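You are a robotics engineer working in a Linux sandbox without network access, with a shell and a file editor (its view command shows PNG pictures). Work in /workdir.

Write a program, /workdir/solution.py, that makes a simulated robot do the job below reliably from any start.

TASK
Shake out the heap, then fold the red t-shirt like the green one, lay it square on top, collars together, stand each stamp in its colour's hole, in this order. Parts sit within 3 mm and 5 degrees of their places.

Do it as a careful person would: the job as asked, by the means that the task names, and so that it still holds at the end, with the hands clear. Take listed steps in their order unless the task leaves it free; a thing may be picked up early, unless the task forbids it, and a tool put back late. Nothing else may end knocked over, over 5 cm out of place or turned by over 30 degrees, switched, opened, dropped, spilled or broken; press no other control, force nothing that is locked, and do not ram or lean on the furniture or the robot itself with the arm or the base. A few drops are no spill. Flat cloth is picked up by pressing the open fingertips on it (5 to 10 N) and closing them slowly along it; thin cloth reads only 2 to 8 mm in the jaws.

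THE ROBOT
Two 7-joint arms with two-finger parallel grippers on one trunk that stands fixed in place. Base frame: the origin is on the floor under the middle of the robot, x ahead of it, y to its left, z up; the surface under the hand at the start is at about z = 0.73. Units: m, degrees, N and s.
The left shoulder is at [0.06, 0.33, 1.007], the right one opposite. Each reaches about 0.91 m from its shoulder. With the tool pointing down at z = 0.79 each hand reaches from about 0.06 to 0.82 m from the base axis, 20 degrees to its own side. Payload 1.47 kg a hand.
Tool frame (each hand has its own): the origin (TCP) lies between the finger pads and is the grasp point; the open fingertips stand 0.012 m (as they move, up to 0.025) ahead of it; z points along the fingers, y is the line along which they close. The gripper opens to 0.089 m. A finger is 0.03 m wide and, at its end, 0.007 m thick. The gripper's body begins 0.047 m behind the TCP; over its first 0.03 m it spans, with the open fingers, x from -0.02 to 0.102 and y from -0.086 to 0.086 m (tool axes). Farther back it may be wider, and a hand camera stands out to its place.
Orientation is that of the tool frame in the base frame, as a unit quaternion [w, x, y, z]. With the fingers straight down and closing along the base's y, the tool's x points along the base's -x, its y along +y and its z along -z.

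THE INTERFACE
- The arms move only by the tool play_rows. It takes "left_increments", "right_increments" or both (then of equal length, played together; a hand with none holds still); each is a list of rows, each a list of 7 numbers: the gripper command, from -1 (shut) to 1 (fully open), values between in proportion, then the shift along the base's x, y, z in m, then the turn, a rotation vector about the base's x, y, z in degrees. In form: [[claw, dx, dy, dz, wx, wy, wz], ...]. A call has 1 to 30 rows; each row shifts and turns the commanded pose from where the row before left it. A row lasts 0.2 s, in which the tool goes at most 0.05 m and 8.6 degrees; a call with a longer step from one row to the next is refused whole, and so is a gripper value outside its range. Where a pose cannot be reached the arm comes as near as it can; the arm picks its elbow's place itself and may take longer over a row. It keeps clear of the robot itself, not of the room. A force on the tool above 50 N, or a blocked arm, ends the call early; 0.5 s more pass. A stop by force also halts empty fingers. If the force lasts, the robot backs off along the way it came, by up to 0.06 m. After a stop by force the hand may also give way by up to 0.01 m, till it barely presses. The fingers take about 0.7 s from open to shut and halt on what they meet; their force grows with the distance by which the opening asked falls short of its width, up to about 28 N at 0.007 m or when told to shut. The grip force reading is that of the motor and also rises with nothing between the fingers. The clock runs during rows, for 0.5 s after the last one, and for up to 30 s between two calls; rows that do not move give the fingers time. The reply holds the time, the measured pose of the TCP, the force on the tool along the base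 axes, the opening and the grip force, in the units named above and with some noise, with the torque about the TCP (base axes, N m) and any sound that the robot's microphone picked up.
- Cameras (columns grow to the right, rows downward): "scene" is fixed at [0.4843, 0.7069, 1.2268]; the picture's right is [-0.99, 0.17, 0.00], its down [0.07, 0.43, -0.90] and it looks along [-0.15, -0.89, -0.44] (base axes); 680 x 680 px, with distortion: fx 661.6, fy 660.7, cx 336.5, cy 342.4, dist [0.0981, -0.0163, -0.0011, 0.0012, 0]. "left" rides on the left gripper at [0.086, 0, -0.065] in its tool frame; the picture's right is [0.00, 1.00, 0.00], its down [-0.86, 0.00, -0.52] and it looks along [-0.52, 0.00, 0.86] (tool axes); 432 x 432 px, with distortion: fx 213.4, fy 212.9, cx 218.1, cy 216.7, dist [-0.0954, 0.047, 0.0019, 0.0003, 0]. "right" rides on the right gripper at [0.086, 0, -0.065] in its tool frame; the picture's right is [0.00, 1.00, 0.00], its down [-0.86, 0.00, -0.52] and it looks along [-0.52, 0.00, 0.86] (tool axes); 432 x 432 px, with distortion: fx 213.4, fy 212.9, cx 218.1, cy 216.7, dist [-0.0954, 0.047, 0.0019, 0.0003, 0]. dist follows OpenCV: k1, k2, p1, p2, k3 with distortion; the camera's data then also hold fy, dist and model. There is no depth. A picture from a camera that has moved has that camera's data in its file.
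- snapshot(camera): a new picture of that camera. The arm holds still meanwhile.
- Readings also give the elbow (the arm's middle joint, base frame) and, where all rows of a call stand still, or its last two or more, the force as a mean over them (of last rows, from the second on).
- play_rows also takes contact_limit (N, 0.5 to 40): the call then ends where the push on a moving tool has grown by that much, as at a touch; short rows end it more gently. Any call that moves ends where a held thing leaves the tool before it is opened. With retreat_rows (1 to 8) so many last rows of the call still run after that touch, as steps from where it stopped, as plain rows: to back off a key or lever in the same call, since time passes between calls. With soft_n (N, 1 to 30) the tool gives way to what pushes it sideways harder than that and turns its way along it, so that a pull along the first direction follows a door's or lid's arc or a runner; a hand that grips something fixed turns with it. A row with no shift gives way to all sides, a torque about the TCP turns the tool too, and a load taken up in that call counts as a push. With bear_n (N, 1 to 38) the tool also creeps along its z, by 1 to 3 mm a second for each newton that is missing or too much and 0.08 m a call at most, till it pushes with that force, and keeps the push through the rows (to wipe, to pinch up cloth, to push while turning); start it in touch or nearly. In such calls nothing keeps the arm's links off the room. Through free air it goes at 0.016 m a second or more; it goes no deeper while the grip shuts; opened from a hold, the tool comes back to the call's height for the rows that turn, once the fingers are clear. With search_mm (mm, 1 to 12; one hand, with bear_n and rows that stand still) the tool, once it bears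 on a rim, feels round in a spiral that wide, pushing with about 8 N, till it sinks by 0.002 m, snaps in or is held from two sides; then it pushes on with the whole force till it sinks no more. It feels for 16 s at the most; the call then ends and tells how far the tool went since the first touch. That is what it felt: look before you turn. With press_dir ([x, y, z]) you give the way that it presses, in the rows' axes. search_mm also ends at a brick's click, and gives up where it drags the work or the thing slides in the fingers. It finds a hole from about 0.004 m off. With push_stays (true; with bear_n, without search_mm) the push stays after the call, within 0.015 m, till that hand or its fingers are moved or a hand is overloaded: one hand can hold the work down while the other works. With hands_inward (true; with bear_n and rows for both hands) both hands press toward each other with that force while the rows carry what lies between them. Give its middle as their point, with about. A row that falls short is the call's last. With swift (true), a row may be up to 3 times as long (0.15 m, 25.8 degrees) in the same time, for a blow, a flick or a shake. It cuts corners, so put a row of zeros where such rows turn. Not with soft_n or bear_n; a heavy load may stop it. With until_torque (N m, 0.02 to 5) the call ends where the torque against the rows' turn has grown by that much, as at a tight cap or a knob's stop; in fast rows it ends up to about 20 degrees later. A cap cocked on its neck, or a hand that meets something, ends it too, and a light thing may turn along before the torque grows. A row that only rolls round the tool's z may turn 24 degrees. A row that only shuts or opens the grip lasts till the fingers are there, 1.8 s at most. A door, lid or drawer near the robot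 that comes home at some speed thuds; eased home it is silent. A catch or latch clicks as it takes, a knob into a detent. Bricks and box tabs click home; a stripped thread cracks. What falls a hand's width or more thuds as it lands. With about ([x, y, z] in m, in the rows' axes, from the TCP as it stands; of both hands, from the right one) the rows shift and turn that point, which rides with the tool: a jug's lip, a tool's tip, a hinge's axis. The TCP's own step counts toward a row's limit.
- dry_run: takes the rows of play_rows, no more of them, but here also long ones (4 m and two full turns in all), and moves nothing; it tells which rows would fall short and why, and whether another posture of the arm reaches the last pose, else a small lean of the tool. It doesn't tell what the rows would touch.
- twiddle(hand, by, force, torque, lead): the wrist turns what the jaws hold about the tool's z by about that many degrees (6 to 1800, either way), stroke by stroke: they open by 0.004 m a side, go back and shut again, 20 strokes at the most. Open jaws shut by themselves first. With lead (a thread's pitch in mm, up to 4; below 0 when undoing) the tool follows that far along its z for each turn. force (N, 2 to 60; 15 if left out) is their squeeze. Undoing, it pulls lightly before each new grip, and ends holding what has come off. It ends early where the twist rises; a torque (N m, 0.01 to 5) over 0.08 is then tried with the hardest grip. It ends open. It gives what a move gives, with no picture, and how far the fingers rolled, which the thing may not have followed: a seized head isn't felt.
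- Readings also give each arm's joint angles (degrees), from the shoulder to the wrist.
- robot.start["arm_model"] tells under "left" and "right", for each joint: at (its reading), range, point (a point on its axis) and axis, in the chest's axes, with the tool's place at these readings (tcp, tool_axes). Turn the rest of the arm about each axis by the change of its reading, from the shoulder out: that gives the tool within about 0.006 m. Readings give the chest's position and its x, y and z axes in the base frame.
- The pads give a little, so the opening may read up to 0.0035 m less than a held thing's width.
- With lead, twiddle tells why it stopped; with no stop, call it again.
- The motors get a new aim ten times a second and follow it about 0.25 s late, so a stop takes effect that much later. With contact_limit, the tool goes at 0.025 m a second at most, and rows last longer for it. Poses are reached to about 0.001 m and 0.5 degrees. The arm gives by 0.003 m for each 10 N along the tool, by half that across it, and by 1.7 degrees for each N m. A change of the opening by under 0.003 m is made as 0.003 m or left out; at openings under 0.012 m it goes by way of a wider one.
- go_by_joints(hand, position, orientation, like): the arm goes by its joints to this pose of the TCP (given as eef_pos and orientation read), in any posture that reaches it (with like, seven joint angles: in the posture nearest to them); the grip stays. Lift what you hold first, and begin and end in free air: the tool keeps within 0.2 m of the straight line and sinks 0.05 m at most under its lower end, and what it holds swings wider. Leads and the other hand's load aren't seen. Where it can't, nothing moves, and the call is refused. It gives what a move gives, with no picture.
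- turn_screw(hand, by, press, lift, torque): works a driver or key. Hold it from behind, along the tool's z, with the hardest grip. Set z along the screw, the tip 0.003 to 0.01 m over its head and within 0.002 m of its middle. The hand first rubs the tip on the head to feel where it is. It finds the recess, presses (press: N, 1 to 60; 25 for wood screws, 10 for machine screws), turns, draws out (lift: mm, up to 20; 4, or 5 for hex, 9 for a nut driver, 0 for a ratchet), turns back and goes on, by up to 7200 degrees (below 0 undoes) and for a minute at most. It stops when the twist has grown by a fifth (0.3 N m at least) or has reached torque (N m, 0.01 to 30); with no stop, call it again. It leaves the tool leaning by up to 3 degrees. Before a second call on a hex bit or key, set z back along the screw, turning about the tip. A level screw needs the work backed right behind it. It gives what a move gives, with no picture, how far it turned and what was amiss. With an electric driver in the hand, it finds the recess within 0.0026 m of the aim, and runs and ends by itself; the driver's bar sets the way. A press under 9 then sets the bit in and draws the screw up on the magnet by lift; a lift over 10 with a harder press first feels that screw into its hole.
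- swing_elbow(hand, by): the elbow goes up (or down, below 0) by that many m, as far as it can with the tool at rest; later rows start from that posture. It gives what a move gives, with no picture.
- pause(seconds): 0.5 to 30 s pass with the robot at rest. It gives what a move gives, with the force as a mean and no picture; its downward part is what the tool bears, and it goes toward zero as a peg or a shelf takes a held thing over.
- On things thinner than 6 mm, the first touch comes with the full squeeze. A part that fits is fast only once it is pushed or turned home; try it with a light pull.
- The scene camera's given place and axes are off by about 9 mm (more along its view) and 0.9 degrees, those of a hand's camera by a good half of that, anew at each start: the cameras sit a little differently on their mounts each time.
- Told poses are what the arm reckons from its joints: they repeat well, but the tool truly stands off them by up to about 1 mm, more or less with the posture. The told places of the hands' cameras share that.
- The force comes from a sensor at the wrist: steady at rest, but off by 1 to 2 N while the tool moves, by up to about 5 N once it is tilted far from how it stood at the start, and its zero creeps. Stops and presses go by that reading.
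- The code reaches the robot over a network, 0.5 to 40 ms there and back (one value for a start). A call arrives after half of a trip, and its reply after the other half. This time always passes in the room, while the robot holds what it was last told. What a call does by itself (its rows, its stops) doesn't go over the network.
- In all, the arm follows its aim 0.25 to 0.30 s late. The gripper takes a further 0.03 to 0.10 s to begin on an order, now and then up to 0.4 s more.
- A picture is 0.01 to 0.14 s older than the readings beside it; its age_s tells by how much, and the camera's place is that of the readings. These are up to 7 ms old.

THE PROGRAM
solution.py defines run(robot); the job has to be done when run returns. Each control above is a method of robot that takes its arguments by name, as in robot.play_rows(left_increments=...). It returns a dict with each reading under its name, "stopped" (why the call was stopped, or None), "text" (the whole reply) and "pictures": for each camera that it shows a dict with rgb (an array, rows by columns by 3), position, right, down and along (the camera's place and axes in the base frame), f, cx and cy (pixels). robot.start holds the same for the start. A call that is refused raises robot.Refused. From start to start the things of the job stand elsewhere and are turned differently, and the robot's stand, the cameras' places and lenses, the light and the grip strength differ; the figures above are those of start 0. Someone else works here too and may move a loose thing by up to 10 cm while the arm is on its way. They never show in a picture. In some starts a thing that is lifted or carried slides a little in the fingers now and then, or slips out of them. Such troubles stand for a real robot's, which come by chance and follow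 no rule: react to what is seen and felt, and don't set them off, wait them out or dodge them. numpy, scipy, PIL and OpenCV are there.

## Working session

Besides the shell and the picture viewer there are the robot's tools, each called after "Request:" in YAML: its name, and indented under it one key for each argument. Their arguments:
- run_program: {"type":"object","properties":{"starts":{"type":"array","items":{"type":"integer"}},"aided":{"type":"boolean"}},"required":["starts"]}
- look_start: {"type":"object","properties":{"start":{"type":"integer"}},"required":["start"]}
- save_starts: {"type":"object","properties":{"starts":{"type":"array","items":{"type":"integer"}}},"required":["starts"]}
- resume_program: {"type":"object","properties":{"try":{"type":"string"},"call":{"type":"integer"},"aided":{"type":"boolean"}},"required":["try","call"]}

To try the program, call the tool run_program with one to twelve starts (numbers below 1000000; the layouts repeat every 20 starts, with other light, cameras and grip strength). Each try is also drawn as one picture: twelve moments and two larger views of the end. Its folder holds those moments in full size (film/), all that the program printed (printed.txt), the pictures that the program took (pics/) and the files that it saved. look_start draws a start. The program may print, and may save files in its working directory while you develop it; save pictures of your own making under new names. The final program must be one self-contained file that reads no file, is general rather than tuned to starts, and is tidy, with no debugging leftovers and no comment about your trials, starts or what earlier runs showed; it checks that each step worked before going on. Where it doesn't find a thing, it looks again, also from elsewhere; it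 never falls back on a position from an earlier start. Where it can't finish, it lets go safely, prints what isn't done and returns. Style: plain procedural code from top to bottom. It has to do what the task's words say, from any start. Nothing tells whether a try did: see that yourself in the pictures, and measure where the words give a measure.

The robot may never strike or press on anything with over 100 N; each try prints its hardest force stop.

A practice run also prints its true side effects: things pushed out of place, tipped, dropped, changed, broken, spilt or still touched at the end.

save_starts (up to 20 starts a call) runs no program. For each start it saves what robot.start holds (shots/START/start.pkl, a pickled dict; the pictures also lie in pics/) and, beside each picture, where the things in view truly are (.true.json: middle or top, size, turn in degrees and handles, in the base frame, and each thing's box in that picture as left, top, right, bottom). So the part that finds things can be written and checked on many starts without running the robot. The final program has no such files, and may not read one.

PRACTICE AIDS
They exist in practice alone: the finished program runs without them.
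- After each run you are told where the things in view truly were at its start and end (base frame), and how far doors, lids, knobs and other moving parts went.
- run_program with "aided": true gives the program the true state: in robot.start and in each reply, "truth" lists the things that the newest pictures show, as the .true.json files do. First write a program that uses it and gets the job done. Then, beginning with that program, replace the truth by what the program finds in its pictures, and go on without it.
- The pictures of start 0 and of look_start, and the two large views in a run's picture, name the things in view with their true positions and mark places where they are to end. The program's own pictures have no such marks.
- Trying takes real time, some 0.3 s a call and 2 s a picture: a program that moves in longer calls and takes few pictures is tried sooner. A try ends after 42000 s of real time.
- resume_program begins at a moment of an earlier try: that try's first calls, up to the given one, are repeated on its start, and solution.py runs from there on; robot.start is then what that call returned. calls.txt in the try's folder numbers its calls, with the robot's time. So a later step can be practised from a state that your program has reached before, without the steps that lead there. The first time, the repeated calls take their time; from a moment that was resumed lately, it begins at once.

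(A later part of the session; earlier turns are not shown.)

```bash
cd /workdir; cat src/c_see.py src/d_shirt.py
```

```text
# ---------------------------------------------------------------- seeing

def snapshot(hand):
    picture = dict(state['robot'].snapshot(camera=hand)['pictures'][hand])
    picture['told'] = np.array(picture['position']), np.array([picture['right'], picture['down'], picture['along']])
    picture['white'] = state['white'].get(hand)
    return corrected(picture, state['mount'][hand])


def corrected(picture, mount):
    """The picture with its camera put right by a shift (m) and a turn (rad) in the camera's axes."""
    place, axes = picture['told']
    return dict(picture, place=place + mount[:3] @ axes, axes=Rotation.from_rotvec(mount[3:]).as_matrix() @ axes)


def project(picture, xy, z):
    """The pixels (column, row) at which places show; far off the picture where they can't."""
    xy = np.asarray(xy, float)
    seen = (np.concatenate([xy, np.broadcast_to(z, xy.shape[:-1])[..., None]], -1) - picture['place']) @ picture['axes'].T
    depth = np.maximum(seen[..., 2], 1e-3)
    x, y = seen[..., 0] / depth, seen[..., 1] / depth
    k1, k2, p1, p2, k3 = picture['dist']
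    r2 = x * x + y * y
    gain = 1 + r2 * (k1 + r2 * (k2 + r2 * k3))
    u = picture['cx'] + picture['f'] * (x * gain + 2 * p1 * x * y + p2 * (r2 + 2 * x * x))
    v = picture['cy'] + picture['fy'] * (y * gain + p1 * (r2 + 2 * y * y) + 2 * p2 * x * y)
    return np.where((r2 < 3)[..., None], np.stack([u, v], -1), -1e4)


def unproject(picture, pixels, z):
    """The places at height z that pixels show."""
    lens = np.array([[picture['f'], 0, picture['cx']], [0, picture['fy'], picture['cy']], [0, 0, 1]])
    flat = cv2.undistortPoints(np.asarray(pixels, float).reshape(-1, 1, 2), lens, np.array(picture['dist'], float))[:, 0]
    rays = np.c_[flat, np.ones(len(flat))] @ picture['axes']
    return picture['place'][:2] + rays[:, :2] * (z - picture['place'][2]) / rays[:, 2:]


def colours_at(picture, xy, z):
    """The colours that a picture shows at a two-dimensional array of places."""
    pixels = project(picture, xy, z).astype(np.float32)
    return cv2.remap(picture['rgb'].astype(np.float32), pixels[..., 0], pixels[..., 1], cv2.INTER_LINEAR)


def grid(low, high, step):
    return np.stack(np.meshgrid(np.arange(low[0], high[0], step), np.arange(low[1], high[1], step), indexing='ij'), -1)


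def leanings(rgb, white):
    """How far each colour departs from the table's toward each of the tints."""
    balanced = np.asarray(rgb) / white + 0.01
    return (balanced / balanced.sum(-1, keepdims=True) - WOOD) @ (TINTS - WOOD).T / length(TINTS - WOOD)


def dye(picture, places, z, colour):
    """How strongly (0 to 1) a picture shows a colour at each of the places."""
    toward = leanings(colours_at(picture, places, z), picture['white'])
    own = toward[..., COLOURS.index(colour)]
    return np.clip(own / 0.1 - 0.5, 0, 1) * (own == toward.max(-1))


def shows(picture, places, z, colour):
    return dye(picture, places, z, colour) > 0.55


def patches(mask):
    """The connected parts of a mask, the largest first."""
    count, labels, stats, _ = cv2.connectedComponentsWithStats(mask.astype(np.uint8))
    return [labels == 1 + k for k in np.argsort(-stats[1:, cv2.CC_STAT_AREA])[:12]]


def ring_scores(picture, around, span, step, blur):
    """For the places near a place: how much whiter it is just outside a ring about them than inside it."""
    reach = step * round(0.025 / step)
    off = (length(grid((-reach, -reach), (reach + step / 2,) * 2, step)) - RING_RADIUS) / blur
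    edge = off * np.exp(-off ** 2 / 2) * (off < (reach - RING_RADIUS) / blur)
    edge /= np.where(edge > 0, edge[edge > 0].sum(), -edge[edge < 0].sum())
    places = grid(np.array(around) - span - reach, np.array(around) + span + reach, step)
    view = colours_at(picture, places, STRIP_Z)
    scores = cv2.filter2D(np.sqrt(view.min(-1) / max(np.percentile(view.min(-1), 98), 1)), -1, edge)
    scores[cv2.erode(view.max(-1), np.ones(edge.shape)) == 0] = 0
    inner = slice(len(edge) // 2, -(len(edge) // 2))
    return places[inner, inner], scores[inner, inner]


def ring_near(picture, guess):
    """The middle of the coloured ring that lies on white near a place, or None."""
    places, scores = ring_scores(picture, guess, 0.012, 0.0004, 0.0012)
    weights = np.maximum(scores - 0.85 * scores.max(), 0) + 1e-12
    middle = np.average(places.reshape(-1, 2), 0, weights.ravel())
    rays = np.array([RING_RADIUS - 0.003, RING_RADIUS + 0.003])[:, None, None] * heading(np.arange(0, 360, 2))
    inside, outside = colours_at(picture, middle + rays, STRIP_Z).min(-1).reshape(2, 18, 10).mean(-1)
    return middle if np.sum(outside > 1.15 * inside + 1) >= 15 else None


def find_rings(picture, around, span):
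    """The row of six rings near a place: {colour: middle} and the strip's white, or None."""
    step = 0.002
    places, scores = ring_scores(picture, around, span, step, 0.002)
    peaks = np.argwhere((scores == cv2.dilate(scores, np.ones((11, 11)))) & (scores > 0.05))
    best, row = 0.05, None
    for a in peaks:
        for b in peaks[np.abs(length(peaks - a) * step / (5 * RING_PITCH) - 1) < 0.09]:
            cells = np.linspace(a, b, 6)
            weakest = map_coordinates(scores, cells.T, order=1).min()
            if weakest > best:
                best, row = weakest, places[0, 0] + cells * step
    if row is None or sum(ring_near(picture, middle) is not None for middle in row) < 4:
        return None
    between = (row[1:] + row[:-1])[:, None] / 2 + np.outer((-0.014, 0.014), heading(angle(row[-1] - row[0]) + 90))
    white = np.median(colours_at(picture, between, STRIP_Z), (0, 1))
    tints = np.median(colours_at(picture, row[:, None] + 0.016 * heading(np.arange(0, 360, 20)), STRIP_Z), 1)
    order = linear_sum_assignment(leanings(tints, white).T[:6], maximize=True)[1]
    return dict(zip(COLOURS, row[order])), white


def look(hand, target, z, distance, turn=0):
    """A picture of a place from above, past the fingers, or None.

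    The hand is turned by `turn` from the arm's easiest yaw, as far as the arm allows.
    """
    away = unit(np.asarray(target) - shoulder(hand)[:2])
    sight = np.array([-np.sin(np.radians(15)), 0, np.cos(np.radians(15))])
    ways, costs = [], []
    for extra in (0, -20, 20, -45, 45):
        for lean in (0, -12, 12, 24, 36):
            yaw = angle(away) + 180 + turn + extra
            s = at((0, 0), 0, yaw, lean * away - 15 * heading(yaw), WIDE)
            s[:3] = np.r_[target, z] - frame(s) @ (distance * sight + CAMERA)
            ways.append(from_home(hand, s))
            costs.append(2e-4 * abs(extra) + 5e-4 * abs(lean))
    room, plan = best_plan({hand: ways}, {hand: costs})
    note('look', hand, target, room, plan[hand][0][1], plan[hand][1].round())
    if room < -0.01 or not begin_plan(plan):
        return None
    go({hand: plan[hand][0][1]}, {'rows': 2})
    picture = snapshot(hand)
    go_home(hand)
    return picture


def strip_middle():
    return np.mean(list(state['rings'].values()), 0)


def tray_pose():
    """The tray's middle, and the direction of its row of holes from purple to red."""
    row = angle(state['rings']['red'] - state['rings']['purple'])
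    return np.r_[strip_middle() + 0.117 * heading(row - 90), row]


def find_tray():
    """Looks for the tray's row of rings, from one place after another."""
    targets = [(0.42, -0.22), (0.42, -0.05), (0.60, -0.22), (0.35, -0.30), (0.55, 0.10)]
    for target in ([strip_middle()] if 'rings' in state else []) + targets:
        picture = look('right', target, STRIP_Z, 0.42)
        found = picture and find_rings(picture, target, 0.35)
        if found:
            rings, state['white']['right'] = found
            for colour, guess in rings.items():
                middle = ring_near(picture, guess)
                rings[colour] = guess if middle is None else middle
            state['rings'] = rings
            return dict(picture, white=found[1])
    return None


def beside_tray():
    """The middle of the table's part beyond the tray, where the stamps wait."""
    return strip_middle() + (0.24, -0.13)


def find_wall():
    """The y at which the table ends on the right."""
    picture = look('right', beside_tray(), TABLE, 0.42)
    if picture is None:
        return state['wall']
    places = grid(beside_tray() - (0.08, 0.45), beside_tray() + (0.08, 0), 0.002)
    view = colours_at(picture, places, TABLE) / picture['white']
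    return places[0, np.argmax(np.mean(view[..., 0] > 1.18 * view[..., 2], 0) > 0.5), 1]


def calibrate(hand):
    """Finds how a hand's camera truly sits, from the rings as seen from several sides."""
    sightings = []
    for aside, distance, turn in ((0.02, 0.52, 0), (0, 0.25, -90), (0, 0.25, 90), (0.16, 0.36, -30), (-0.14, 0.36, -30)):
        picture = look(hand, strip_middle() + (0, aside), STRIP_Z, distance, turn if hand == 'right' else -turn)
        found = picture and find_rings(picture, strip_middle(), 0.25)
        if found:
            state['white'][hand] = found[1]
            middles = [ring_near(picture, guess) for guess in found[0].values()]
            sightings += [(picture, k, project(picture, middle, STRIP_Z)) for k, middle in enumerate(middles) if middle is not None]
    if len(sightings) < 20:
        return False

    def errors(guess):
        off = [project(corrected(picture, guess[:6]), guess[6 + 2 * k:8 + 2 * k], STRIP_Z) - pixel for picture, k, pixel in sightings]
        return np.r_[np.ravel(off), 0.4 * guess[:6] / np.repeat([0.005, 0.008], 3)]

    fit = least_squares(errors, np.r_[state['mount'][hand], np.ravel(list(state['rings'].values()))], x_scale=0.001)
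    note('calibrate', hand, len(sightings), fit.x[:6], np.std(fit.fun), fit.x[6:8], fit.x[-2:])
    if np.std(fit.fun) > 0.8:
        return False
    state['mount'][hand] = fit.x[:6]
    state['rings'] = dict(zip(COLOURS, fit.x[6:].reshape(6, 2)))
    return True




# ---------------------------------------------------------------- seeing the shirt

# Half of the spread shirt's outline: across from its middle line, and up from its hem.
HEM, ARMPIT, CUFF_LOW, CUFF, SHOULDER, NECK = np.array([(0.16, 0), (0.16, 0.24), (0.185, 0.21), (0.24, 0.29), (0.135, 0.367), (0.052, 0.412)])
HALF = np.array([(0, 0), HEM, ARMPIT, CUFF_LOW, CUFF, SHOULDER, NECK, (0.03, 0.401), (0, 0.397)])
OUTLINE = np.r_[HALF, HALF[-2:0:-1] * (-1, 1)]
CHEST = np.array([0, 0.2])
CELL = 0.002


def placed(pose, points):
    """Where points of a pattern lie at a pose: (x, y, the direction of the pattern's second axis)."""
    pose, points = np.asarray(pose), np.asarray(points)
    return pose[..., :2] + points[..., :1] * heading(pose[..., 2] - 90) + points[..., 1:] * heading(pose[..., 2])


def local(pose, places):
    """The reverse of `placed`."""
    pose = np.asarray(pose)
    off = places - pose[..., :2]
    return np.stack([(off * heading(pose[..., 2] - 90)).sum(-1), (off * heading(pose[..., 2])).sum(-1)], -1)


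def along(corners, step=0.006):
    """Points along a line through some corners."""
    return np.concatenate([np.linspace(a, b, int(length(b - a) / step) + 2)[:-1] for a, b in zip(corners, corners[1:])])


def garment(pictures, around, z, tint):
    """The largest patch of a tint in some pictures: the places of its cloth, its rim and its print; or None."""
    places = grid(np.array(around) - 0.45, np.array(around) + 0.45, CELL)
    dyed = np.any([shows(picture, places, z, tint) for picture in pictures], 0).astype(np.uint8)
    closed = cv2.morphologyEx(dyed, cv2.MORPH_CLOSE, cv2.getStructuringElement(cv2.MORPH_ELLIPSE, (5, 5)))
    rim = max(cv2.findContours(closed, cv2.RETR_EXTERNAL, cv2.CHAIN_APPROX_NONE)[0], key=cv2.contourArea, default=None)
    if rim is None or cv2.contourArea(rim) * CELL ** 2 < 0.005:
        return None
    cloth = cv2.fillPoly(np.zeros_like(closed), [rim], 1)
    inner = cv2.morphologyEx(cloth, cv2.MORPH_CLOSE, cv2.getStructuringElement(cv2.MORPH_ELLIPSE, (17, 17)))
    inner = cv2.erode(inner, np.ones((13, 13)))
    return {'cloth': places[cloth > 0], 'rim': places[rim[:, 0, 1], rim[:, 0, 0]], 'print': places[inner > dyed]}


def work_pose():
    """The free part of the table; the hands work side by side along its second axis."""
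    return np.array([0.51, strip_middle()[1] + 0.36, 70])


def see_shirt():
    """The red shirt as it lies on the table, seen from right above it; or None."""
    for shift in ((0, 0), (0, 0.25), (0, -0.25), (0.2, 0), (-0.2, 0)):
        target = state.get('shirt place', work_pose()[:2]) + shift
        for _ in range(3):
            picture = look('left', target, TABLE, 0.58)
            shirt = picture and garment([picture], target, TABLE + 0.004, 'red')
            if not shirt:
                break
            middle = (shirt['rim'].min(0) + shirt['rim'].max(0)) / 2
            if length(middle - target) < 0.05:
                return shirt
            target = state['shirt place'] = middle
        if shirt:
            return shirt
    return None


def box_of(seen, toward):
    """The pose of a garment's bounding box, with its second axis nearest to a direction, and its size."""
    turn = cv2.minAreaRect(seen['rim'].astype(np.float32))[2]
    turn += 90 * round(wrap(toward - turn) / 90)
    rim = local((0, 0, turn), seen['rim'])
    return np.r_[placed((0, 0, turn), (rim.min(0) + rim.max(0)) / 2), turn], np.ptp(rim, axis=0)


def see_pile(tint):
    """The pose (toward its collar) and the size of the folded shirt that lies uppermost in the tray; or None."""
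    for shift in ((0, -0.14), (0.06, -0.10), (-0.06, -0.10)):
        target = strip_middle() + shift
        picture = look('right', target, STRIP_Z, 0.40)
        seen = picture and garment([picture], target, STRIP_Z + (0.012 if tint == 'red' else -0.004), tint)
        if seen and len(seen['print']) > 200:
            return box_of(seen, angle(seen['rim'].mean(0) - seen['print'].mean(0)))
    return None


def fit_pattern(shirt):
    """The pose at which the spread shirt's outline best follows the rim."""
    low = np.array([-0.3, -0.06])
    inside = cv2.fillPoly(np.zeros((300, 270), np.uint8), [np.round((OUTLINE - low) / CELL)[:, ::-1].astype(np.int32)], 1)
    off = CELL * (cv2.distanceTransform(1 - inside, cv2.DIST_L2, 5) - cv2.distanceTransform(inside, cv2.DIST_L2, 5) + inside)
    rim = shirt['rim'][::5]

    def scores(poses, blur):
        cells = np.clip(np.round((local(poses[:, None], rim) - low) / CELL).astype(int), 0, np.array(off.shape) - 1)
        gaps = off[cells[..., 0], cells[..., 1]]
        return (np.exp(-(gaps / blur) ** 2) - np.clip(gaps / 0.03, 0, 1)).sum(1)

    def around(span, step, turns):
        return np.array([(*shift, turn) for shift in grid((-span, -span), (span + 1e-6, span + 1e-6), step).reshape(-1, 2) for turn in turns])

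    def moved(pose, changes):
        turns = pose[2] + changes[:, 2]
        return np.c_[placed(pose, CHEST) + changes[:, :2] - CHEST[1] * heading(turns), turns]

    poses = moved(np.r_[shirt['cloth'].mean(0) - (CHEST[1], 0), 0], around(0.07, 0.01, range(0, 360, 4)))
    poses = np.concatenate([moved(pose, around(0.008, 0.002, range(-3, 4))) for pose in poses[np.argsort(-scores(poses, 0.012))[:12]]])
    return poses[np.argmax(scores(poses, 0.006))]


def gap(shirt, pose, points):
    """How far points of the pattern lie from the shirt's rim, at the most."""
    return length(placed(pose, np.reshape(points, (-1, 1, 2))) - shirt['rim']).min(1).max()
```

```bash
cd /workdir; cat src/e_cloth.py src/g_main.py
```

```text
# ---------------------------------------------------------------- handling cloth
#
# A hold is (place, closing direction, route). A route's rows are (x, y, height, turn): where the
# fingertips go after the pinch, how high over the table, and how far the hand has turned by then.

PINCH = 0.040
P = dict(opening=0.036, fold_hold=0.5, fold_line=0.085, arc=0.8, sweep=0.025, drop=0.010, top_in=0.012, top_across=0.068, top_closing=0, attempts=13, slack=16, tilts=(0, 14, 28))


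def fingertips_at(xy, height, yaw, lean, width):
    cos, sin = heading(length(lean))
    return at(xy - 0.024 * sin * unit(lean), TABLE + height + 0.024 * cos + 0.012 * sin, yaw, lean, width)


def cloth_way(hand, hold, yaw, tilt, bed):
    """The states of one hand: at home, over the cloth, on it, shut on it, and along its route."""
    place, _, route = hold
    ahead = heading(yaw)
    lean = ahead * np.clip(1.3 * reach_lean(hand, place, TABLE + 0.08) @ ahead - tilt, -35, 35)
    states = [fingertips_at(place, height, yaw, lean, width)
              for height, width in ((0.09, P['opening']), (0.025, P['opening']), (bed, P['opening']), (bed + 0.002, 0), (bed + 0.012, 0))]
    for *xy, height, turn in route:
        lean = reach_lean(hand, xy, TABLE + height + 0.024)
        states.append(fingertips_at(np.array(xy), height, yaw + turn, lean - tilt * heading(yaw + turn), 0))
    return from_home(hand, *states)


def cloth_plan(options, bed=0.001, slack=45, tilts=(0,)):
    """Of several options, each {hand: hold}, the plan that suits the arms best; or None."""
    plans = []
    for holds in options:
        ways, costs = {h: [] for h in holds}, {h: [] for h in holds}
        for h, hold in holds.items():
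            for off in np.linspace(-slack, slack, 5):
                for yaw in (hold[1] + off - 90, hold[1] + off + 90):
                    for tilt in tilts:
                        ways[h].append(cloth_way(h, hold, yaw, tilt, bed))
                        costs[h].append(3e-4 * abs(off) + 4e-4 * length(ways[h][-1][2, 4:6]))
        room, plan = best_plan(ways, costs)
        note('option', room, state['worth'], {h: (w[3], j.round()) for h, (w, j) in plan.items()})
        if room > -0.01:
            plans.append((state['worth'], plan, holds))
    return max(plans, key=lambda entry: entry[0], default=(0, None, None))[1:]


def legs(plan, part, shifts=None):
    """The legs of `go` for a slice of a plan's states."""
    ways = {h: way[part] + (shifts[h] if shifts else 0) for h, (way, _) in plan.items()}
    return [dict(zip(ways, states)) for states in zip(*ways.values())]


def holding(hand):
    return state['aim'][hand][6] < 0.001 < reading(hand, 'width')


def pinch(shirt, plan, holds):
    """Pinches the cloth as planned, if it still lies as it was seen; tells whether all hands hold it."""
    if not plan or not begin_plan(plan) or not go(*legs(plan, slice(1, 2)), {'rows': 2}):
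        return False
    for hand, (place, _, _) in holds.items():
        places = place + grid((-0.03, -0.03), (0.031, 0.031), 0.005)
        expected = length(places[..., None, :] - shirt['cloth']).min(-1) < CELL
        differ = np.mean(shows(snapshot(hand), places, TABLE + 0.004, 'red') != expected)
        note('differ', hand, differ)
        if differ > 0.3:
            return False
    near, low, shut, raised = legs(plan, slice(2, 6))
    return go(near, dict(low, rows=2), {}, dict(shut, rows=2), {'rows': 2}, raised) and all(holding(h) for h in plan)


def let_go(onward):
    """Opens the hands, strokes the pinched edge over in each one's direction and leaves."""
    sweeps = {h: at(state['aim'][h][:2] + P['sweep'] * unit(way)) for h, way in onward.items()}
    go({h: at(width=0.028) for h in onward}, {'rows': 2}, sweeps)
    go_home(*onward)


def give_up_hold():
    """After a failed move: lays down on the free part of the table whatever is still held."""
    held = [h for h in HANDS if holding(h)][:1]
    others = [h for h in HANDS if h not in held]
    go({h: at(width=0.04) for h in others}, {'rows': 2})
    go_home(*others)
    for hand in held:
        if state['aim'][hand][2] > TABLE + 0.2 or state['aim'][hand][1] < strip_middle()[1] + 0.04:
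            free = state['shirt place'] = work_pose()[:2] - 0.08
            for xy, z in ((state['aim'][hand][:2], 1.25), (free, 1.25), (free, TABLE + 0.08)):
                go({hand: at(xy, z, None, reach_lean(hand, xy, z))})
        go({hand: at(width=0.04)}, {'rows': 2})
        go_home(hand)


def shake(hands, direction):
    middles = {h: state['aim'][h][:2] for h in hands}
    strokes = [dict({h: at(middles[h] + side * np.array(direction)) for h in hands}, step=0.14) for side in (0.05, -0.05, 0.05, -0.05, 0)]
    return go(*strokes, swift=True)


def handle(shirt, options, hang=0, stretch=0.0, shaken=None, **planning):
    """Pinches the shirt and takes it along the best of the options' routes; tells whether that went well.

    With `hang`, so many rows of the route come after the shirt is stretched and shaken.
    """
    plan, holds = cloth_plan(options, **planning)
    done = pinch(shirt, plan, holds) and go(*legs(plan, slice(6, -hang or None)))
    if done and stretch:
        go(dict({h: at(state['aim'][h][:2] + side * stretch * heading(work_pose()[2])) for h, side in zip(HANDS, (1, -1))}, step=0.005), contact_limit=2.5)
        note('stretched', length(state['aim']['left'][:2] - state['aim']['right'][:2]))
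    if done and hang:
        shifts = {h: np.r_[(state['aim'][h] - way[-hang - 1])[:2], np.zeros(5)] for h, (way, _) in plan.items()}
        done = all(holding(h) for h in plan) and (shaken is None or shake(plan, shaken)) and go(*legs(plan, slice(-hang, None), shifts))
    if not done or not all(holding(h) for h in plan):
        give_up_hold()
        return False
    let_go({h: route[-1][:2] - route[-2][:2] for h, (_, _, route) in holds.items()})
    return True


# ---------------------------------------------------------------- spreading the shirt

def inward(shirt, tip):
    """The direction in which the cloth lies from a place on its rim."""
    return unit(shirt['cloth'][length(shirt['cloth'] - tip) < 0.035].mean(0) - tip)


def edge_hold(shirt, tip, route, depth=0.013):
    """A hold on the rim, whose route is given for the rim's place."""
    way_in = inward(shirt, tip)
    route = np.array(route, float)
    route[:, :2] += depth * heading(angle(way_in) + route[:, 3])
    return tip + depth * way_in, angle(way_in), route


def farthest(shirt, place):
    return shirt['rim'][np.argmax(length(shirt['rim'] - place))]


def nearest(shirt, place):
    return shirt['rim'][np.argmin(length(shirt['rim'] - place))]


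def rope_end():
    return work_pose()[:2] + (-0.05, 0.32)


def shake_into_rope(shirt, tips):
    """Shakes the shirt by one of some places on its rim and lays it down as a long rope."""
    start, end = rope_end() - (0.04, 0.53), rope_end()
    state['shirt place'] = end - (0, 0.21)
    holds = [edge_hold(shirt, tip, [(*(2 * tip + start) / 3, 0.2, 0), (*start, 0.52, 0), (*(end - (0, 0.05)), 0.05, 0), (*end, 0.02, 0)]) for tip in tips]
    return handle(shirt, [{'left': hold} for hold in holds], hang=2, shaken=(0, 1), bed=0.003, slack=60)


def hang_and_lay(shirt, pairs, drop, stretch, runs, aside=0.0, flip=None):
    """Lifts the shirt by a pair of places (left, right), stretches and shakes it, and draws it out on the table.

    `runs` are the possible spans along the work area's first axis; `flip` asks to turn the shirt over, or not to.
    """
    work, options = work_pose(), []
    for left, right in pairs:
        middle, half, line = (left + right) / 2, length(left - right) / 2, angle(left - right)
        turn, trailing = wrap(work[2] - line), local((*middle, line), shirt['cloth'].mean(0))[0]
        for first, last in runs:
            if abs(turn) > 130 or flip not in (None, trailing * (last - first) > 0):
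                continue
            start, low, end = placed(work, [(first, aside), (last - 0.07 * np.sign(last - first), aside), (last, aside)])
            stations = [(middle + (start - middle) * share, 0.06 + (drop - 0.06) * share, turn * share) for share in np.linspace(0, 1, 5)]
            stations += [(low, 0.05, turn), (end, P['drop'], turn)]
            routes = [[(*(centre + side * half * heading(line + by)), height, by) for centre, height, by in stations] for side in (1, -1)]
            options.append({h: edge_hold(shirt, tip, route) for h, tip, route in zip(HANDS, (left, right), routes)})
    state['shirt place'] = work[:2]
    return handle(shirt, options, hang=2, stretch=stretch, shaken=heading(work[2] - 90), bed=0.002)


def side_tips(shirt, pose, side):
    """The hem's corner, the shoulder's end and the sleeve's tip on one side, as they lie."""
    rim = local(pose, shirt['rim']) * (side, 1)
    hem = np.argmax(rim @ (1, -1) - 0.5 * length(rim - HEM))
    cuff = np.argmax(rim @ (1, 0.3) - 0.2 * length(rim - CUFF))
    return shirt['rim'][hem], nearest(shirt, placed(pose, SHOULDER * (side, 1))), shirt['rim'][cuff]


def draw_aside(shirt, pose, side):
    """Draws the shirt over the table by one cuff and its hem, which frees the other sleeve."""
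    work = work_pose()
    hem, _, cuff = side_tips(shirt, pose, side)
    ahead = local(work, placed(pose, CHEST))[0]
    way = side * np.clip(side * ahead + 0.02, 0.05, 0.2)
    goal = np.r_[placed(work, (ahead - way, CHEST[1])), work[2] + 180]
    turn, holds = wrap(goal[2] - pose[2]), {}
    for hand, tip, point in zip(HANDS, (hem, cuff), (HEM, CUFF)):
        before, end = placed(goal, point * (side, 1) - [(0.5 * way, 0), (0, 0)])
        holds[hand] = edge_hold(shirt, tip, [(*before, 0.025, turn), (*end, P['drop'], turn)])
    state['shirt place'] = placed(goal, CHEST)
    return handle(shirt, [holds], slack=60)


def apex_and_end(shirt):
    """For a shirt that was laid by two far corners: the corner that trailed, and the nearer of the two."""
    rim = shirt['rim']
    ends = [rim[np.argmax(local(work_pose(), rim) @ (0.5, side))] for side in (1, -1)]
    apex = rim[np.argmin(rim @ heading(angle(ends[0] - ends[1]) - 90))]
    return apex, min(ends, key=lambda end: abs(length(end - apex) - 0.3))


def both_ways(a, b):
    return [(a, b), (b, a)]


def spread_shirt():
    """Shakes the shirt out till it lies flat and face down in the work area; gives it and its pose, or None."""
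    history = ['']
    runs = [(-0.27, 0.26), (0.25, -0.26)]
    for attempt in range(P['attempts']):
        shirt = see_shirt()
        if shirt is None:
            return None
        pose = fit_pattern(shirt)
        area, face_up = len(shirt['cloth']) * CELL ** 2, len(shirt['print']) > 300
        skew, ahead = abs(wrap(pose[2] - work_pose()[2] + 180)), local(work_pose(), placed(pose, CHEST))[0]
        misfit, hem_gap, shoulder_gap = ({side: gap(shirt, pose, points * (side, 1)) for side in (1, -1)} for points in (along(HALF), HEM, SHOULDER))
        cuffs = [side for side in (1, -1) if (side * local(pose, shirt['rim'])[:, 0]).max() > 0.205 and hem_gap[side] < 0.035]
        draws = [side for side in cuffs if side * ahead > -0.035 and history[-2:] != ['draw'] * 2 and (history[-1] != 'draw' or len(cuffs) == 2)]
        note('SHIRT', attempt, history[-1], 'area', area, 'print', len(shirt['print']), pose, 'misfit', *misfit.values(), 'hem', *hem_gap.values(), 'shoulder', *shoulder_gap.values(), 'cuffs', cuffs, 'ahead', ahead)
        laid_out = area > 0.1 and not face_up and skew < 30
        best = min((1, -1), key=lambda side: max(hem_gap[side], shoulder_gap[side]) + 0.15 * misfit[side])
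        if laid_out and area > 0.12 and skew < 15 and abs(ahead) < 0.07 and max(misfit.values()) < 0.024 + 0.0015 * attempt:
            return shirt, pose
        if laid_out and draws:
            step, done = 'draw', draw_aside(shirt, pose, max(draws, key=lambda side: side * ahead + misfit[side]))
        elif area > 0.09 and skew < 115 and max(hem_gap[best], shoulder_gap[best]) < 0.04 and history[-3:] != ['side'] * 3:
            step, done = 'side', hang_and_lay(shirt, [side_tips(shirt, pose, best)[:2]], 0.40, 0.012, runs, flip=face_up)
        elif area > 0.09 and max(hem_gap.values()) < 0.06 and history[-1] != 'hem':
            step, done = 'hem', hang_and_lay(shirt, both_ways(*(side_tips(shirt, pose, side)[0] for side in (1, -1))), 0.44, 0.025, runs, flip=face_up)
        elif history[-1] == 'diagonal' and area > 0.045:
            step, done = 'corner', hang_and_lay(shirt, both_ways(*apex_and_end(shirt)), 0.46, 0.04, runs[:1])
        elif history[-2:] == ['rope'] * 2:
            tip = farthest(shirt, rope_end())
            step, done = 'diagonal', hang_and_lay(shirt, [(farthest(shirt, tip), tip)], 0.33, 0.04, [(-0.23, 0.12)], aside=0.04)
        elif history[-1] == 'rope':
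            step, done = 'rope', shake_into_rope(shirt, [farthest(shirt, rope_end())])
        else:
            tip = farthest(shirt, shirt['cloth'].mean(0))
            step, done = 'rope', shake_into_rope(shirt, [tip, farthest(shirt, tip)])
        note('STEP', step, done)
        history.append(step if done else step + ' failed')
    return None


# ---------------------------------------------------------------- folding

def fold_side(shirt, pose, side):
    """Folds one side, with its sleeve, over onto the back."""
    holds = []
    top = SHOULDER + P['fold_hold'] * (CUFF - SHOULDER)
    for point, way_in in ((HEM + (0, 0.017), (-1, 0)), (top, (-0.59, -0.81) if P['fold_hold'] < 0.9 else (-1, -0.1))):
        way_in = unit(placed(pose, np.multiply(way_in, (side, 1))) - pose[:2])
        place = nearest(shirt, placed(pose, point * (side, 1))) + 0.011 * way_in
        across, up = local(pose, place) * (side, 1)
        radius = across - P['fold_line']
        route = [(*placed(pose, (side * (P['fold_line'] + (radius - 0.012) * cos), up)), P['drop'] + 0.006 + P['arc'] * (radius - 0.02) * sin, 0)
                 for cos, sin in heading(np.array([40, 75, 110, 145, 180]))]
        holds.append((place, angle(way_in), np.array(route)))
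    return handle(shirt, [dict(zip(HANDS, holds))], slack=30)


def lay_on_pile(shirt, pose, pile):
    """Lifts the narrow shirt by its shoulders, lays its lower half on the pile and folds the rest over it."""
    turn = wrap(pile[2] + 180 - pose[2])
    rim = local(pose, shirt['rim'])
    upper = rim[(rim[:, 1] > 0.26) & (rim[:, 1] < 0.37), 0]
    centre = (upper.min() + upper.max()) / 2
    holds = {}
    for hand, side in zip(HANDS, (1, -1)):
        across = side * P['top_across']
        up = rim[np.abs(rim[:, 0] - centre - across) < 0.008, 1].max() - P['top_in']
        if P['top_closing']:
            across = side * (np.ptp(upper) / 2 - 0.012)
        place = placed(pose, (centre + across, up))
        middle, over = placed(pose, (centre, up)), placed(pile, (0, 0.10))
        free = np.array([over[0], max(middle[1], strip_middle()[1] + 0.12)])
        route = [(*(middle + (free - middle) * share + across * heading(pose[2] - 90 + turn * by)), height, turn * by)
                 for share, by, height in ((0.1, 0, 0.15), (0.4, 0.3, 0.32), (0.7, 0.65, 0.42), (1, 1, 0.45))]
        route += [(*placed(pile, (-across, ahead)), height, turn)
                  for ahead, height in ((0.10, 0.44), (0.10, 0.42), (0.10, 0.42), (0.03, 0.36), (-0.09, 0.225), (-0.03, 0.19), (0.04, 0.12), (0.075, 0.055))]
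        holds[hand] = place, pose[2] - side * P['top_closing'], np.array(route)
    return handle(shirt, [holds], bed=0.004, slack=P["slack"], tilts=P["tilts"])


def fold_shirt():
    """Spreads the shirt, folds it and lays it on the green one; tells whether it lies there neatly."""
    spread = spread_shirt()
    if spread is None:
        return False
    shirt, pose = spread
    for side in (1, -1):
        done = fold_side(shirt, pose, side)
        shirt = see_shirt()
        note('FOLDED', side, done, box_of(shirt, pose[2]))
    pile = see_pile('green')
    note('PILE', pile)
    done = lay_on_pile(shirt, pose, pile[0])
    note('LAID', done, see_pile('red'))
    return done


# ---------------------------------------------------------------- the job

def get_ready(robot):
    """Brings both hands home, finds the tray and the wall and sets the cameras right."""
    start = robot.start
    state.update(robot=robot, reply=start, model=start['arm_model'], chest=np.array(start['chest position']),
                 mount={h: np.zeros(6) for h in HANDS}, white={}, tries=[], began=time.time())
    state['aim'] = {h: measured(h, at(yaw=0, width=WIDE)) for h in HANDS}
    state['wall'] = shoulder('right')[1] - 0.15
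    for hand, side in zip(HANDS, (-1, 1)):
        unwind = 40 * side * np.sign(reading(hand, 'joint angles')[6])
        go({hand: at(HOME[hand][:2], HOME[hand][2], state['aim'][hand][3] + unwind)})
    for hand in HANDS[::-1]:
        if not any(('rings' in state and tries == 0 or find_tray()) and calibrate(hand) for tries in range(3)):
            return False
    state['wall'] = find_wall()
    note('wall', state['wall'])
    return True
```

```bash
cd /workdir; cat src/f_stamps.py
```

```text
# ---------------------------------------------------------------- the stamps
#
# A stamp is (place, axis): where its middle is, and the direction from its foot to its knob.

PROFILE = np.array([(0.005, 0.0105), (0.038, 0.011), (0.042, 0.009), (0.048, 0.011), (0.053, 0.011), (0.059, 0.0065)])
UP = np.array([0, 0, 1.0])
CARRY_Z = TABLE + 0.13
STANDING_Z = TABLE + 0.052
LYING_Z = TABLE + 0.027


def match_stamp(picture, colour, place, axis):
    """How well a picture shows a stamp with this axis near a place, and just where."""
    z, step, reach = TABLE + (STAMP_HEIGHT / 2 if axis[2] else STAMP_RADIUS), 0.0005, 0.012
    circle = heading(np.arange(0, 360, 15)) @ np.linalg.svd([axis])[2][1:]
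    surface = (PROFILE[:, :1, None] - STAMP_HEIGHT / 2) * axis + PROFILE[:, 1:, None] * circle
    for _ in range(2):
        rays = np.r_[place, z] + surface - picture['place']
        shadow = picture['place'][:2] + rays[..., :2] * (z - picture['place'][2]) / rays[..., 2:]
        low, high = shadow.min((0, 1)) - 0.005, shadow.max((0, 1)) + 0.005
        inside = np.zeros(grid(low, high, step).shape[:2], np.uint8)
        for part in np.round(8 * (np.concatenate([shadow[:-1], shadow[1:]], 1) - low)[..., ::-1] / step).astype(np.int32):
            cv2.fillConvexPoly(inside, cv2.convexHull(part), 1, shift=3)
        outside = cv2.dilate(inside, cv2.getStructuringElement(cv2.MORPH_ELLIPSE, (15, 15))) - inside
        view = dye(picture, grid(low - reach, high + reach, step), z, colour)
        scores = cv2.matchTemplate(np.float32(view), np.float32(inside / inside.sum() - outside / outside.sum()), cv2.TM_CCORR)
        place = place - reach + step * np.argwhere(scores > scores.max() - 0.02).mean(0)
    return scores.max(), place, axis


def stamp_in(picture, colour, around, span):
    """The stamp of a colour that stands or lies near a place; or None."""
    places = grid(np.array(around) - span, np.array(around) + span, CELL)
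    matches = []
    for patch in patches(shows(picture, places, TABLE + 0.02, colour)):
        points = places[patch]
        on_strip = np.all(np.abs(local(tray_pose(), points.mean(0)) - (-0.117, 0)) < (0.015, 0.14))
        if 0.0002 < len(points) * CELL ** 2 < 0.003 and not on_strip:
            line = np.r_[np.linalg.eigh(np.cov(points.T))[1][:, 1], 0]
            matches += [match_stamp(picture, colour, points.mean(0), axis) for axis in (UP, line, -line)]
    best = max(matches, key=lambda match: match[0] + 0.03 * match[2][2], default=(0,))
    note('match', colour, [round(float(m[0]), 2) for m in matches])
    return best[1:] if best[0] > 0.4 else None


def find_stamps(colours):
    """The stamps of these colours that are on the table."""
    found = {}
    for shift in ((0, 0), (0, 0.14), (0.08, -0.08), (-0.2, 0.3), (0.12, 0.3)):
        picture = look('right', beside_tray() + shift, TABLE, 0.42)
        for colour in colours if picture else ():
            found[colour] = found.get(colour) or stamp_in(picture, colour, beside_tray() + shift, 0.25)
        if all(map(found.get, colours)):
            break
    for colour, stamp in found.items():
        picture = stamp and not stamp[1][2] and look('right', stamp[0], TABLE, 0.2)
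        found[colour] = picture and stamp_in(picture, colour, stamp[0], 0.06) or stamp
    return {colour: stamp for colour, stamp in found.items() if stamp}


def in_its_hole(picture, colour):
    """Tells whether a hole shows its ring's colour, and about as brightly."""
    places = state['rings'][colour] + np.array([0.003, 0.006, 0.016])[:, None, None] * heading(np.arange(0, 360, 20))
    brightness = np.median(colours_at(picture, places, STRIP_Z).max(-1), 1)
    return shows(picture, places[:2], STRIP_Z, colour).mean() > 0.5 and brightness[0] > 0.7 * brightness[2]


def sight_in():
    """Takes out what is left of the right camera's offset, from a ring as seen from two opposite sides."""
    hole, row = state['rings']['yellow'], tray_pose()[2]
    ways = [from_home('right', at(hole, CARRY_Z - 0.02, yaw), at(yaw=yaw + turn)) for yaw in (row, row + 180) for turn in (-180, 180)]
    room, plan = best_plan({'right': ways})
    sightings = []
    if room > 0 and begin_plan(plan):
        for s in plan['right'][0][1:]:
            picture = go({'right': s}, {'rows': 2}) and snapshot('right')
            sightings.append(ring_near(picture, hole) if picture else None)
        note('sight in', room, sightings)
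        if all(seen is not None for seen in sightings):
            state['mount']['right'][:3] += picture['axes'] @ np.r_[(sightings[0] - sightings[1]) / 2, 0]
    go_home('right')


def crowding(place, yaw, half_width, obstacles):
    """The cost of how near the open fingers come to other things."""
    beyond = np.abs(local((*place, yaw), obstacles)) - (half_width, 0.017)
    return 3 * max(0.012 - length(np.maximum(beyond, 0)).min(initial=1), 0)


def stamp_way(place, low, yaw, tilt, width, goal, goal_low, goal_yaw, goal_tilt):
    """Home, over the stamp, at it, up again, round the tray's corner, over the goal and at the goal."""
    goal_yaw = yaw + wrap(goal_yaw - yaw)
    start, end = local(tray_pose(), np.array([place, goal]))
    corner, beside = placed(tray_pose(), [(min(start[0], -0.19), min(start[1], 0.23)), (min(end[0], -0.19), end[1])])
    return from_home('right', at(place, CARRY_Z, yaw, tilt * heading(yaw), width), at(z=low), at(z=CARRY_Z), at(corner),
                     at(beside, None, goal_yaw, goal_tilt * heading(goal_yaw)), at(goal), at(z=goal_low))


def take_stamp(colour, stamp, ways, costs):
    """Grips a stamp and carries it over the goal of the best of the ways; gives that way, or None."""
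    costs = [cost + 2e-5 * abs(way[-1, 3] - way[0, 3]) for way, cost in zip(ways, costs)]
    room, plan = best_plan({'right': ways}, {'right': costs})
    way = plan['right'][0]
    note('stamp', colour, stamp, room, way[1], way[-1], plan['right'][1].round())
    if room < -0.01 or not begin_plan(plan) or not go({'right': way[1]}, {'right': at(z=way[2, 2] + 0.05)}, {'rows': 2}):
        return None
    seen = stamp_in(snapshot('right'), colour, stamp[0], 0.06)
    note('close look', seen)
    if seen is None or length(seen[0] - stamp[0]) > 0.012 or abs(seen[1] @ stamp[1]) < 0.97:
        return None
    way[1:4, :2] += seen[0] - stamp[0]
    if go({'right': at(way[2, :2])}, {'right': way[2], 'step': 0.02}, contact_limit=5) and go({'right': at(width=0)}):
        carry = [{'right': np.r_[s[:6], 0], 'step': 0.035} for s in way[3:-1]]
        if abs(reading('right', 'width') - 2 * STAMP_RADIUS) < 0.005 or abs(reading('right', 'width') - STAMP_HEIGHT) < 0.005:
            if go(*carry, {'rows': 2}) and holding('right'):
                return way
    if holding('right'):
        put_back(way)
    return None


def lower_stamp(z):
    """Lowers the held stamp till it touches; gives how far over the expected height the hand then is."""
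    go({'right': at(z=z + 0.03)})
    go({'right': at(z=z - 0.008), 'step': 0.005}, contact_limit=3)
    return reading('right', 'eef_pos')[2] - z


def release_stamp():
    go({'right': at(width=reading('right', 'width') + 0.016), 'rows': 3}, {'rows': 2}, {'right': at(z=CARRY_Z), 'step': 0.03})


def put_back(way):
    if state['aim']['right'][2] > STANDING_Z + 0.002:
        back = way[3:-1][:1 + np.argmin(length(way[3:-1, :2] - state['aim']['right'][:2]))][::-1]
        if go({'right': at(z=CARRY_Z)}, *[{'right': np.r_[s[:6], 0], 'step': 0.035} for s in back]):
            lower_stamp(way[2, 2])
    release_stamp()


def free_place():
    return placed(tray_pose(), (-0.27, 0.14))


def raise_stamp(colour, stamp, obstacles):
    """Brings a fallen stamp a step on: to the free table with its knob toward the arm, and there upright."""
    place, line = stamp[0], angle(stamp[1])
    free = free_place()
    inward_yaw = angle(shoulder('right')[:2] - free) + 25
    if length(place - free) < 0.06 and abs(wrap(line - inward_yaw)) < 30:
        ways = [stamp_way(place + 0.011 * heading(line), LYING_Z, line, -60, 0.04, free - 0.08 * heading(tray_pose()[2]), TABLE + 0.039, line + turn, 30)
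                for turn in range(-150, 180, 30)]
        costs = [0] * len(ways)
    else:
        obstacles = np.r_[obstacles, placed(tray_pose(), along(0.145 * np.array([(1, 1), (1, -1), (-1, -1), (-1, 1), (1, 1)])))]
        grips = [(place + shift * heading(line + turn), line + turn, width, tilt) for turn, width in ((0, 0.036), (180, 0.036), (90, 0.072), (-90, 0.072))
                 for shift in (0, -0.008, 0.008) for tilt in (0, -15, 15)]
        ways = [stamp_way(spot, LYING_Z + 2e-4 * abs(tilt), yaw, tilt, width, free, LYING_Z, yaw - line + inward_yaw, tilt) for spot, yaw, width, tilt in grips]
        costs = [crowding(spot, yaw, width / 2 + 0.015, obstacles) + 0.2 * width + 0.3 * length(spot - place) + 2e-4 * abs(tilt) for spot, yaw, width, tilt in grips]
    way = take_stamp(colour, stamp, ways, costs)
    if way is not None:
        note('set down', lower_stamp(way[-1, 2]))
        release_stamp()


def seat_stamp(colour, stamp, obstacles):
    """Stands an upright stamp in its hole; tells whether it went straight in."""
    hole, row = state['rings'][colour], tray_pose()[2]
    grips = [(yaw, tilt, end) for yaw in range(0, 360, 15) for tilt in (0, -12, 12, -24, 24) for end in (row, row + 180)]
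    ways = [stamp_way(stamp[0], STANDING_Z, yaw, tilt, 0.044, hole, STANDING_Z + 0.004, end, tilt) for yaw, tilt, end in grips]
    way = take_stamp(colour, stamp, ways, [crowding(stamp[0], yaw, 0.036, obstacles) + 2e-4 * abs(tilt) for yaw, tilt, _ in grips])
    if way is None:
        return False
    picture = snapshot('right')
    seen = ring_near(picture, hole)
    note('hole', hole, seen)
    if seen is None or shows(picture, seen + 0.016 * heading(np.arange(0, 360, 20))[None], STRIP_Z, colour).mean() < 0.5:
        put_back(way)
        return False
    state['rings'] = {name: ring + seen - hole for name, ring in state['rings'].items()}
    go({'right': at(seen, way[-1, 2] + 0.03)}, {'rows': 2})
    note('off', reading('right', 'eef_pos')[:2] - seen)
    go({'right': at(2 * seen - reading('right', 'eef_pos')[:2])})
    over = lower_stamp(way[-1, 2])
    note('depth', over)
    straight_in = over < 0.004
    if not straight_in:
        search = {'search_mm': 6} if over > 0.016 else {}
        call('play_rows', right_increments=[[-1, 0, 0, 0, 0, 0, 0]] * 6, bear_n=8, press_dir=[0, 0, -1], **search)
        state['aim']['right'] = measured('right', state['aim']['right'])
        over = reading('right', 'eef_pos')[2] - way[-1, 2]
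        note('depth', over)
    if over > 0.008:
        put_back(way)
    else:
        release_stamp()
    return straight_in


def stand_stamps():
    """Stands the stamps in their holes, from the near end of the row on; gives the colours that are still out."""
    missing = COLOURS[::-1]
    for attempt in range(16):
        picture = find_tray()
        if picture is None:
            break
        missing = [colour for colour in COLOURS[::-1] if not in_its_hole(picture, colour)]
        stamps = find_stamps(missing) if missing else {}
        note('stamps', missing, stamps)
        if not stamps:
            break
        if attempt == 0:
            sight_in()
        rank = {colour: state['tries'].count(colour) // 4 * 2 + (0 if axis[2] else length(place - free_place())) for colour, (place, axis) in stamps.items()}
        for colour in sorted(rank, key=rank.get):
            stamp = stamps.pop(colour)
            circle = STAMP_RADIUS * heading(np.arange(0, 360, 30))
            obstacles = np.reshape([place + shift * axis[:2] + circle for place, axis in stamps.values() for shift in (-0.017, 0.017)], (-1, 2))
            state['tries'].append(colour)
            done = seat_stamp(colour, stamp, obstacles) if stamp[1][2] else raise_stamp(colour, stamp, obstacles)
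            go_home('right')
            if not done:
                break
    return missing
```

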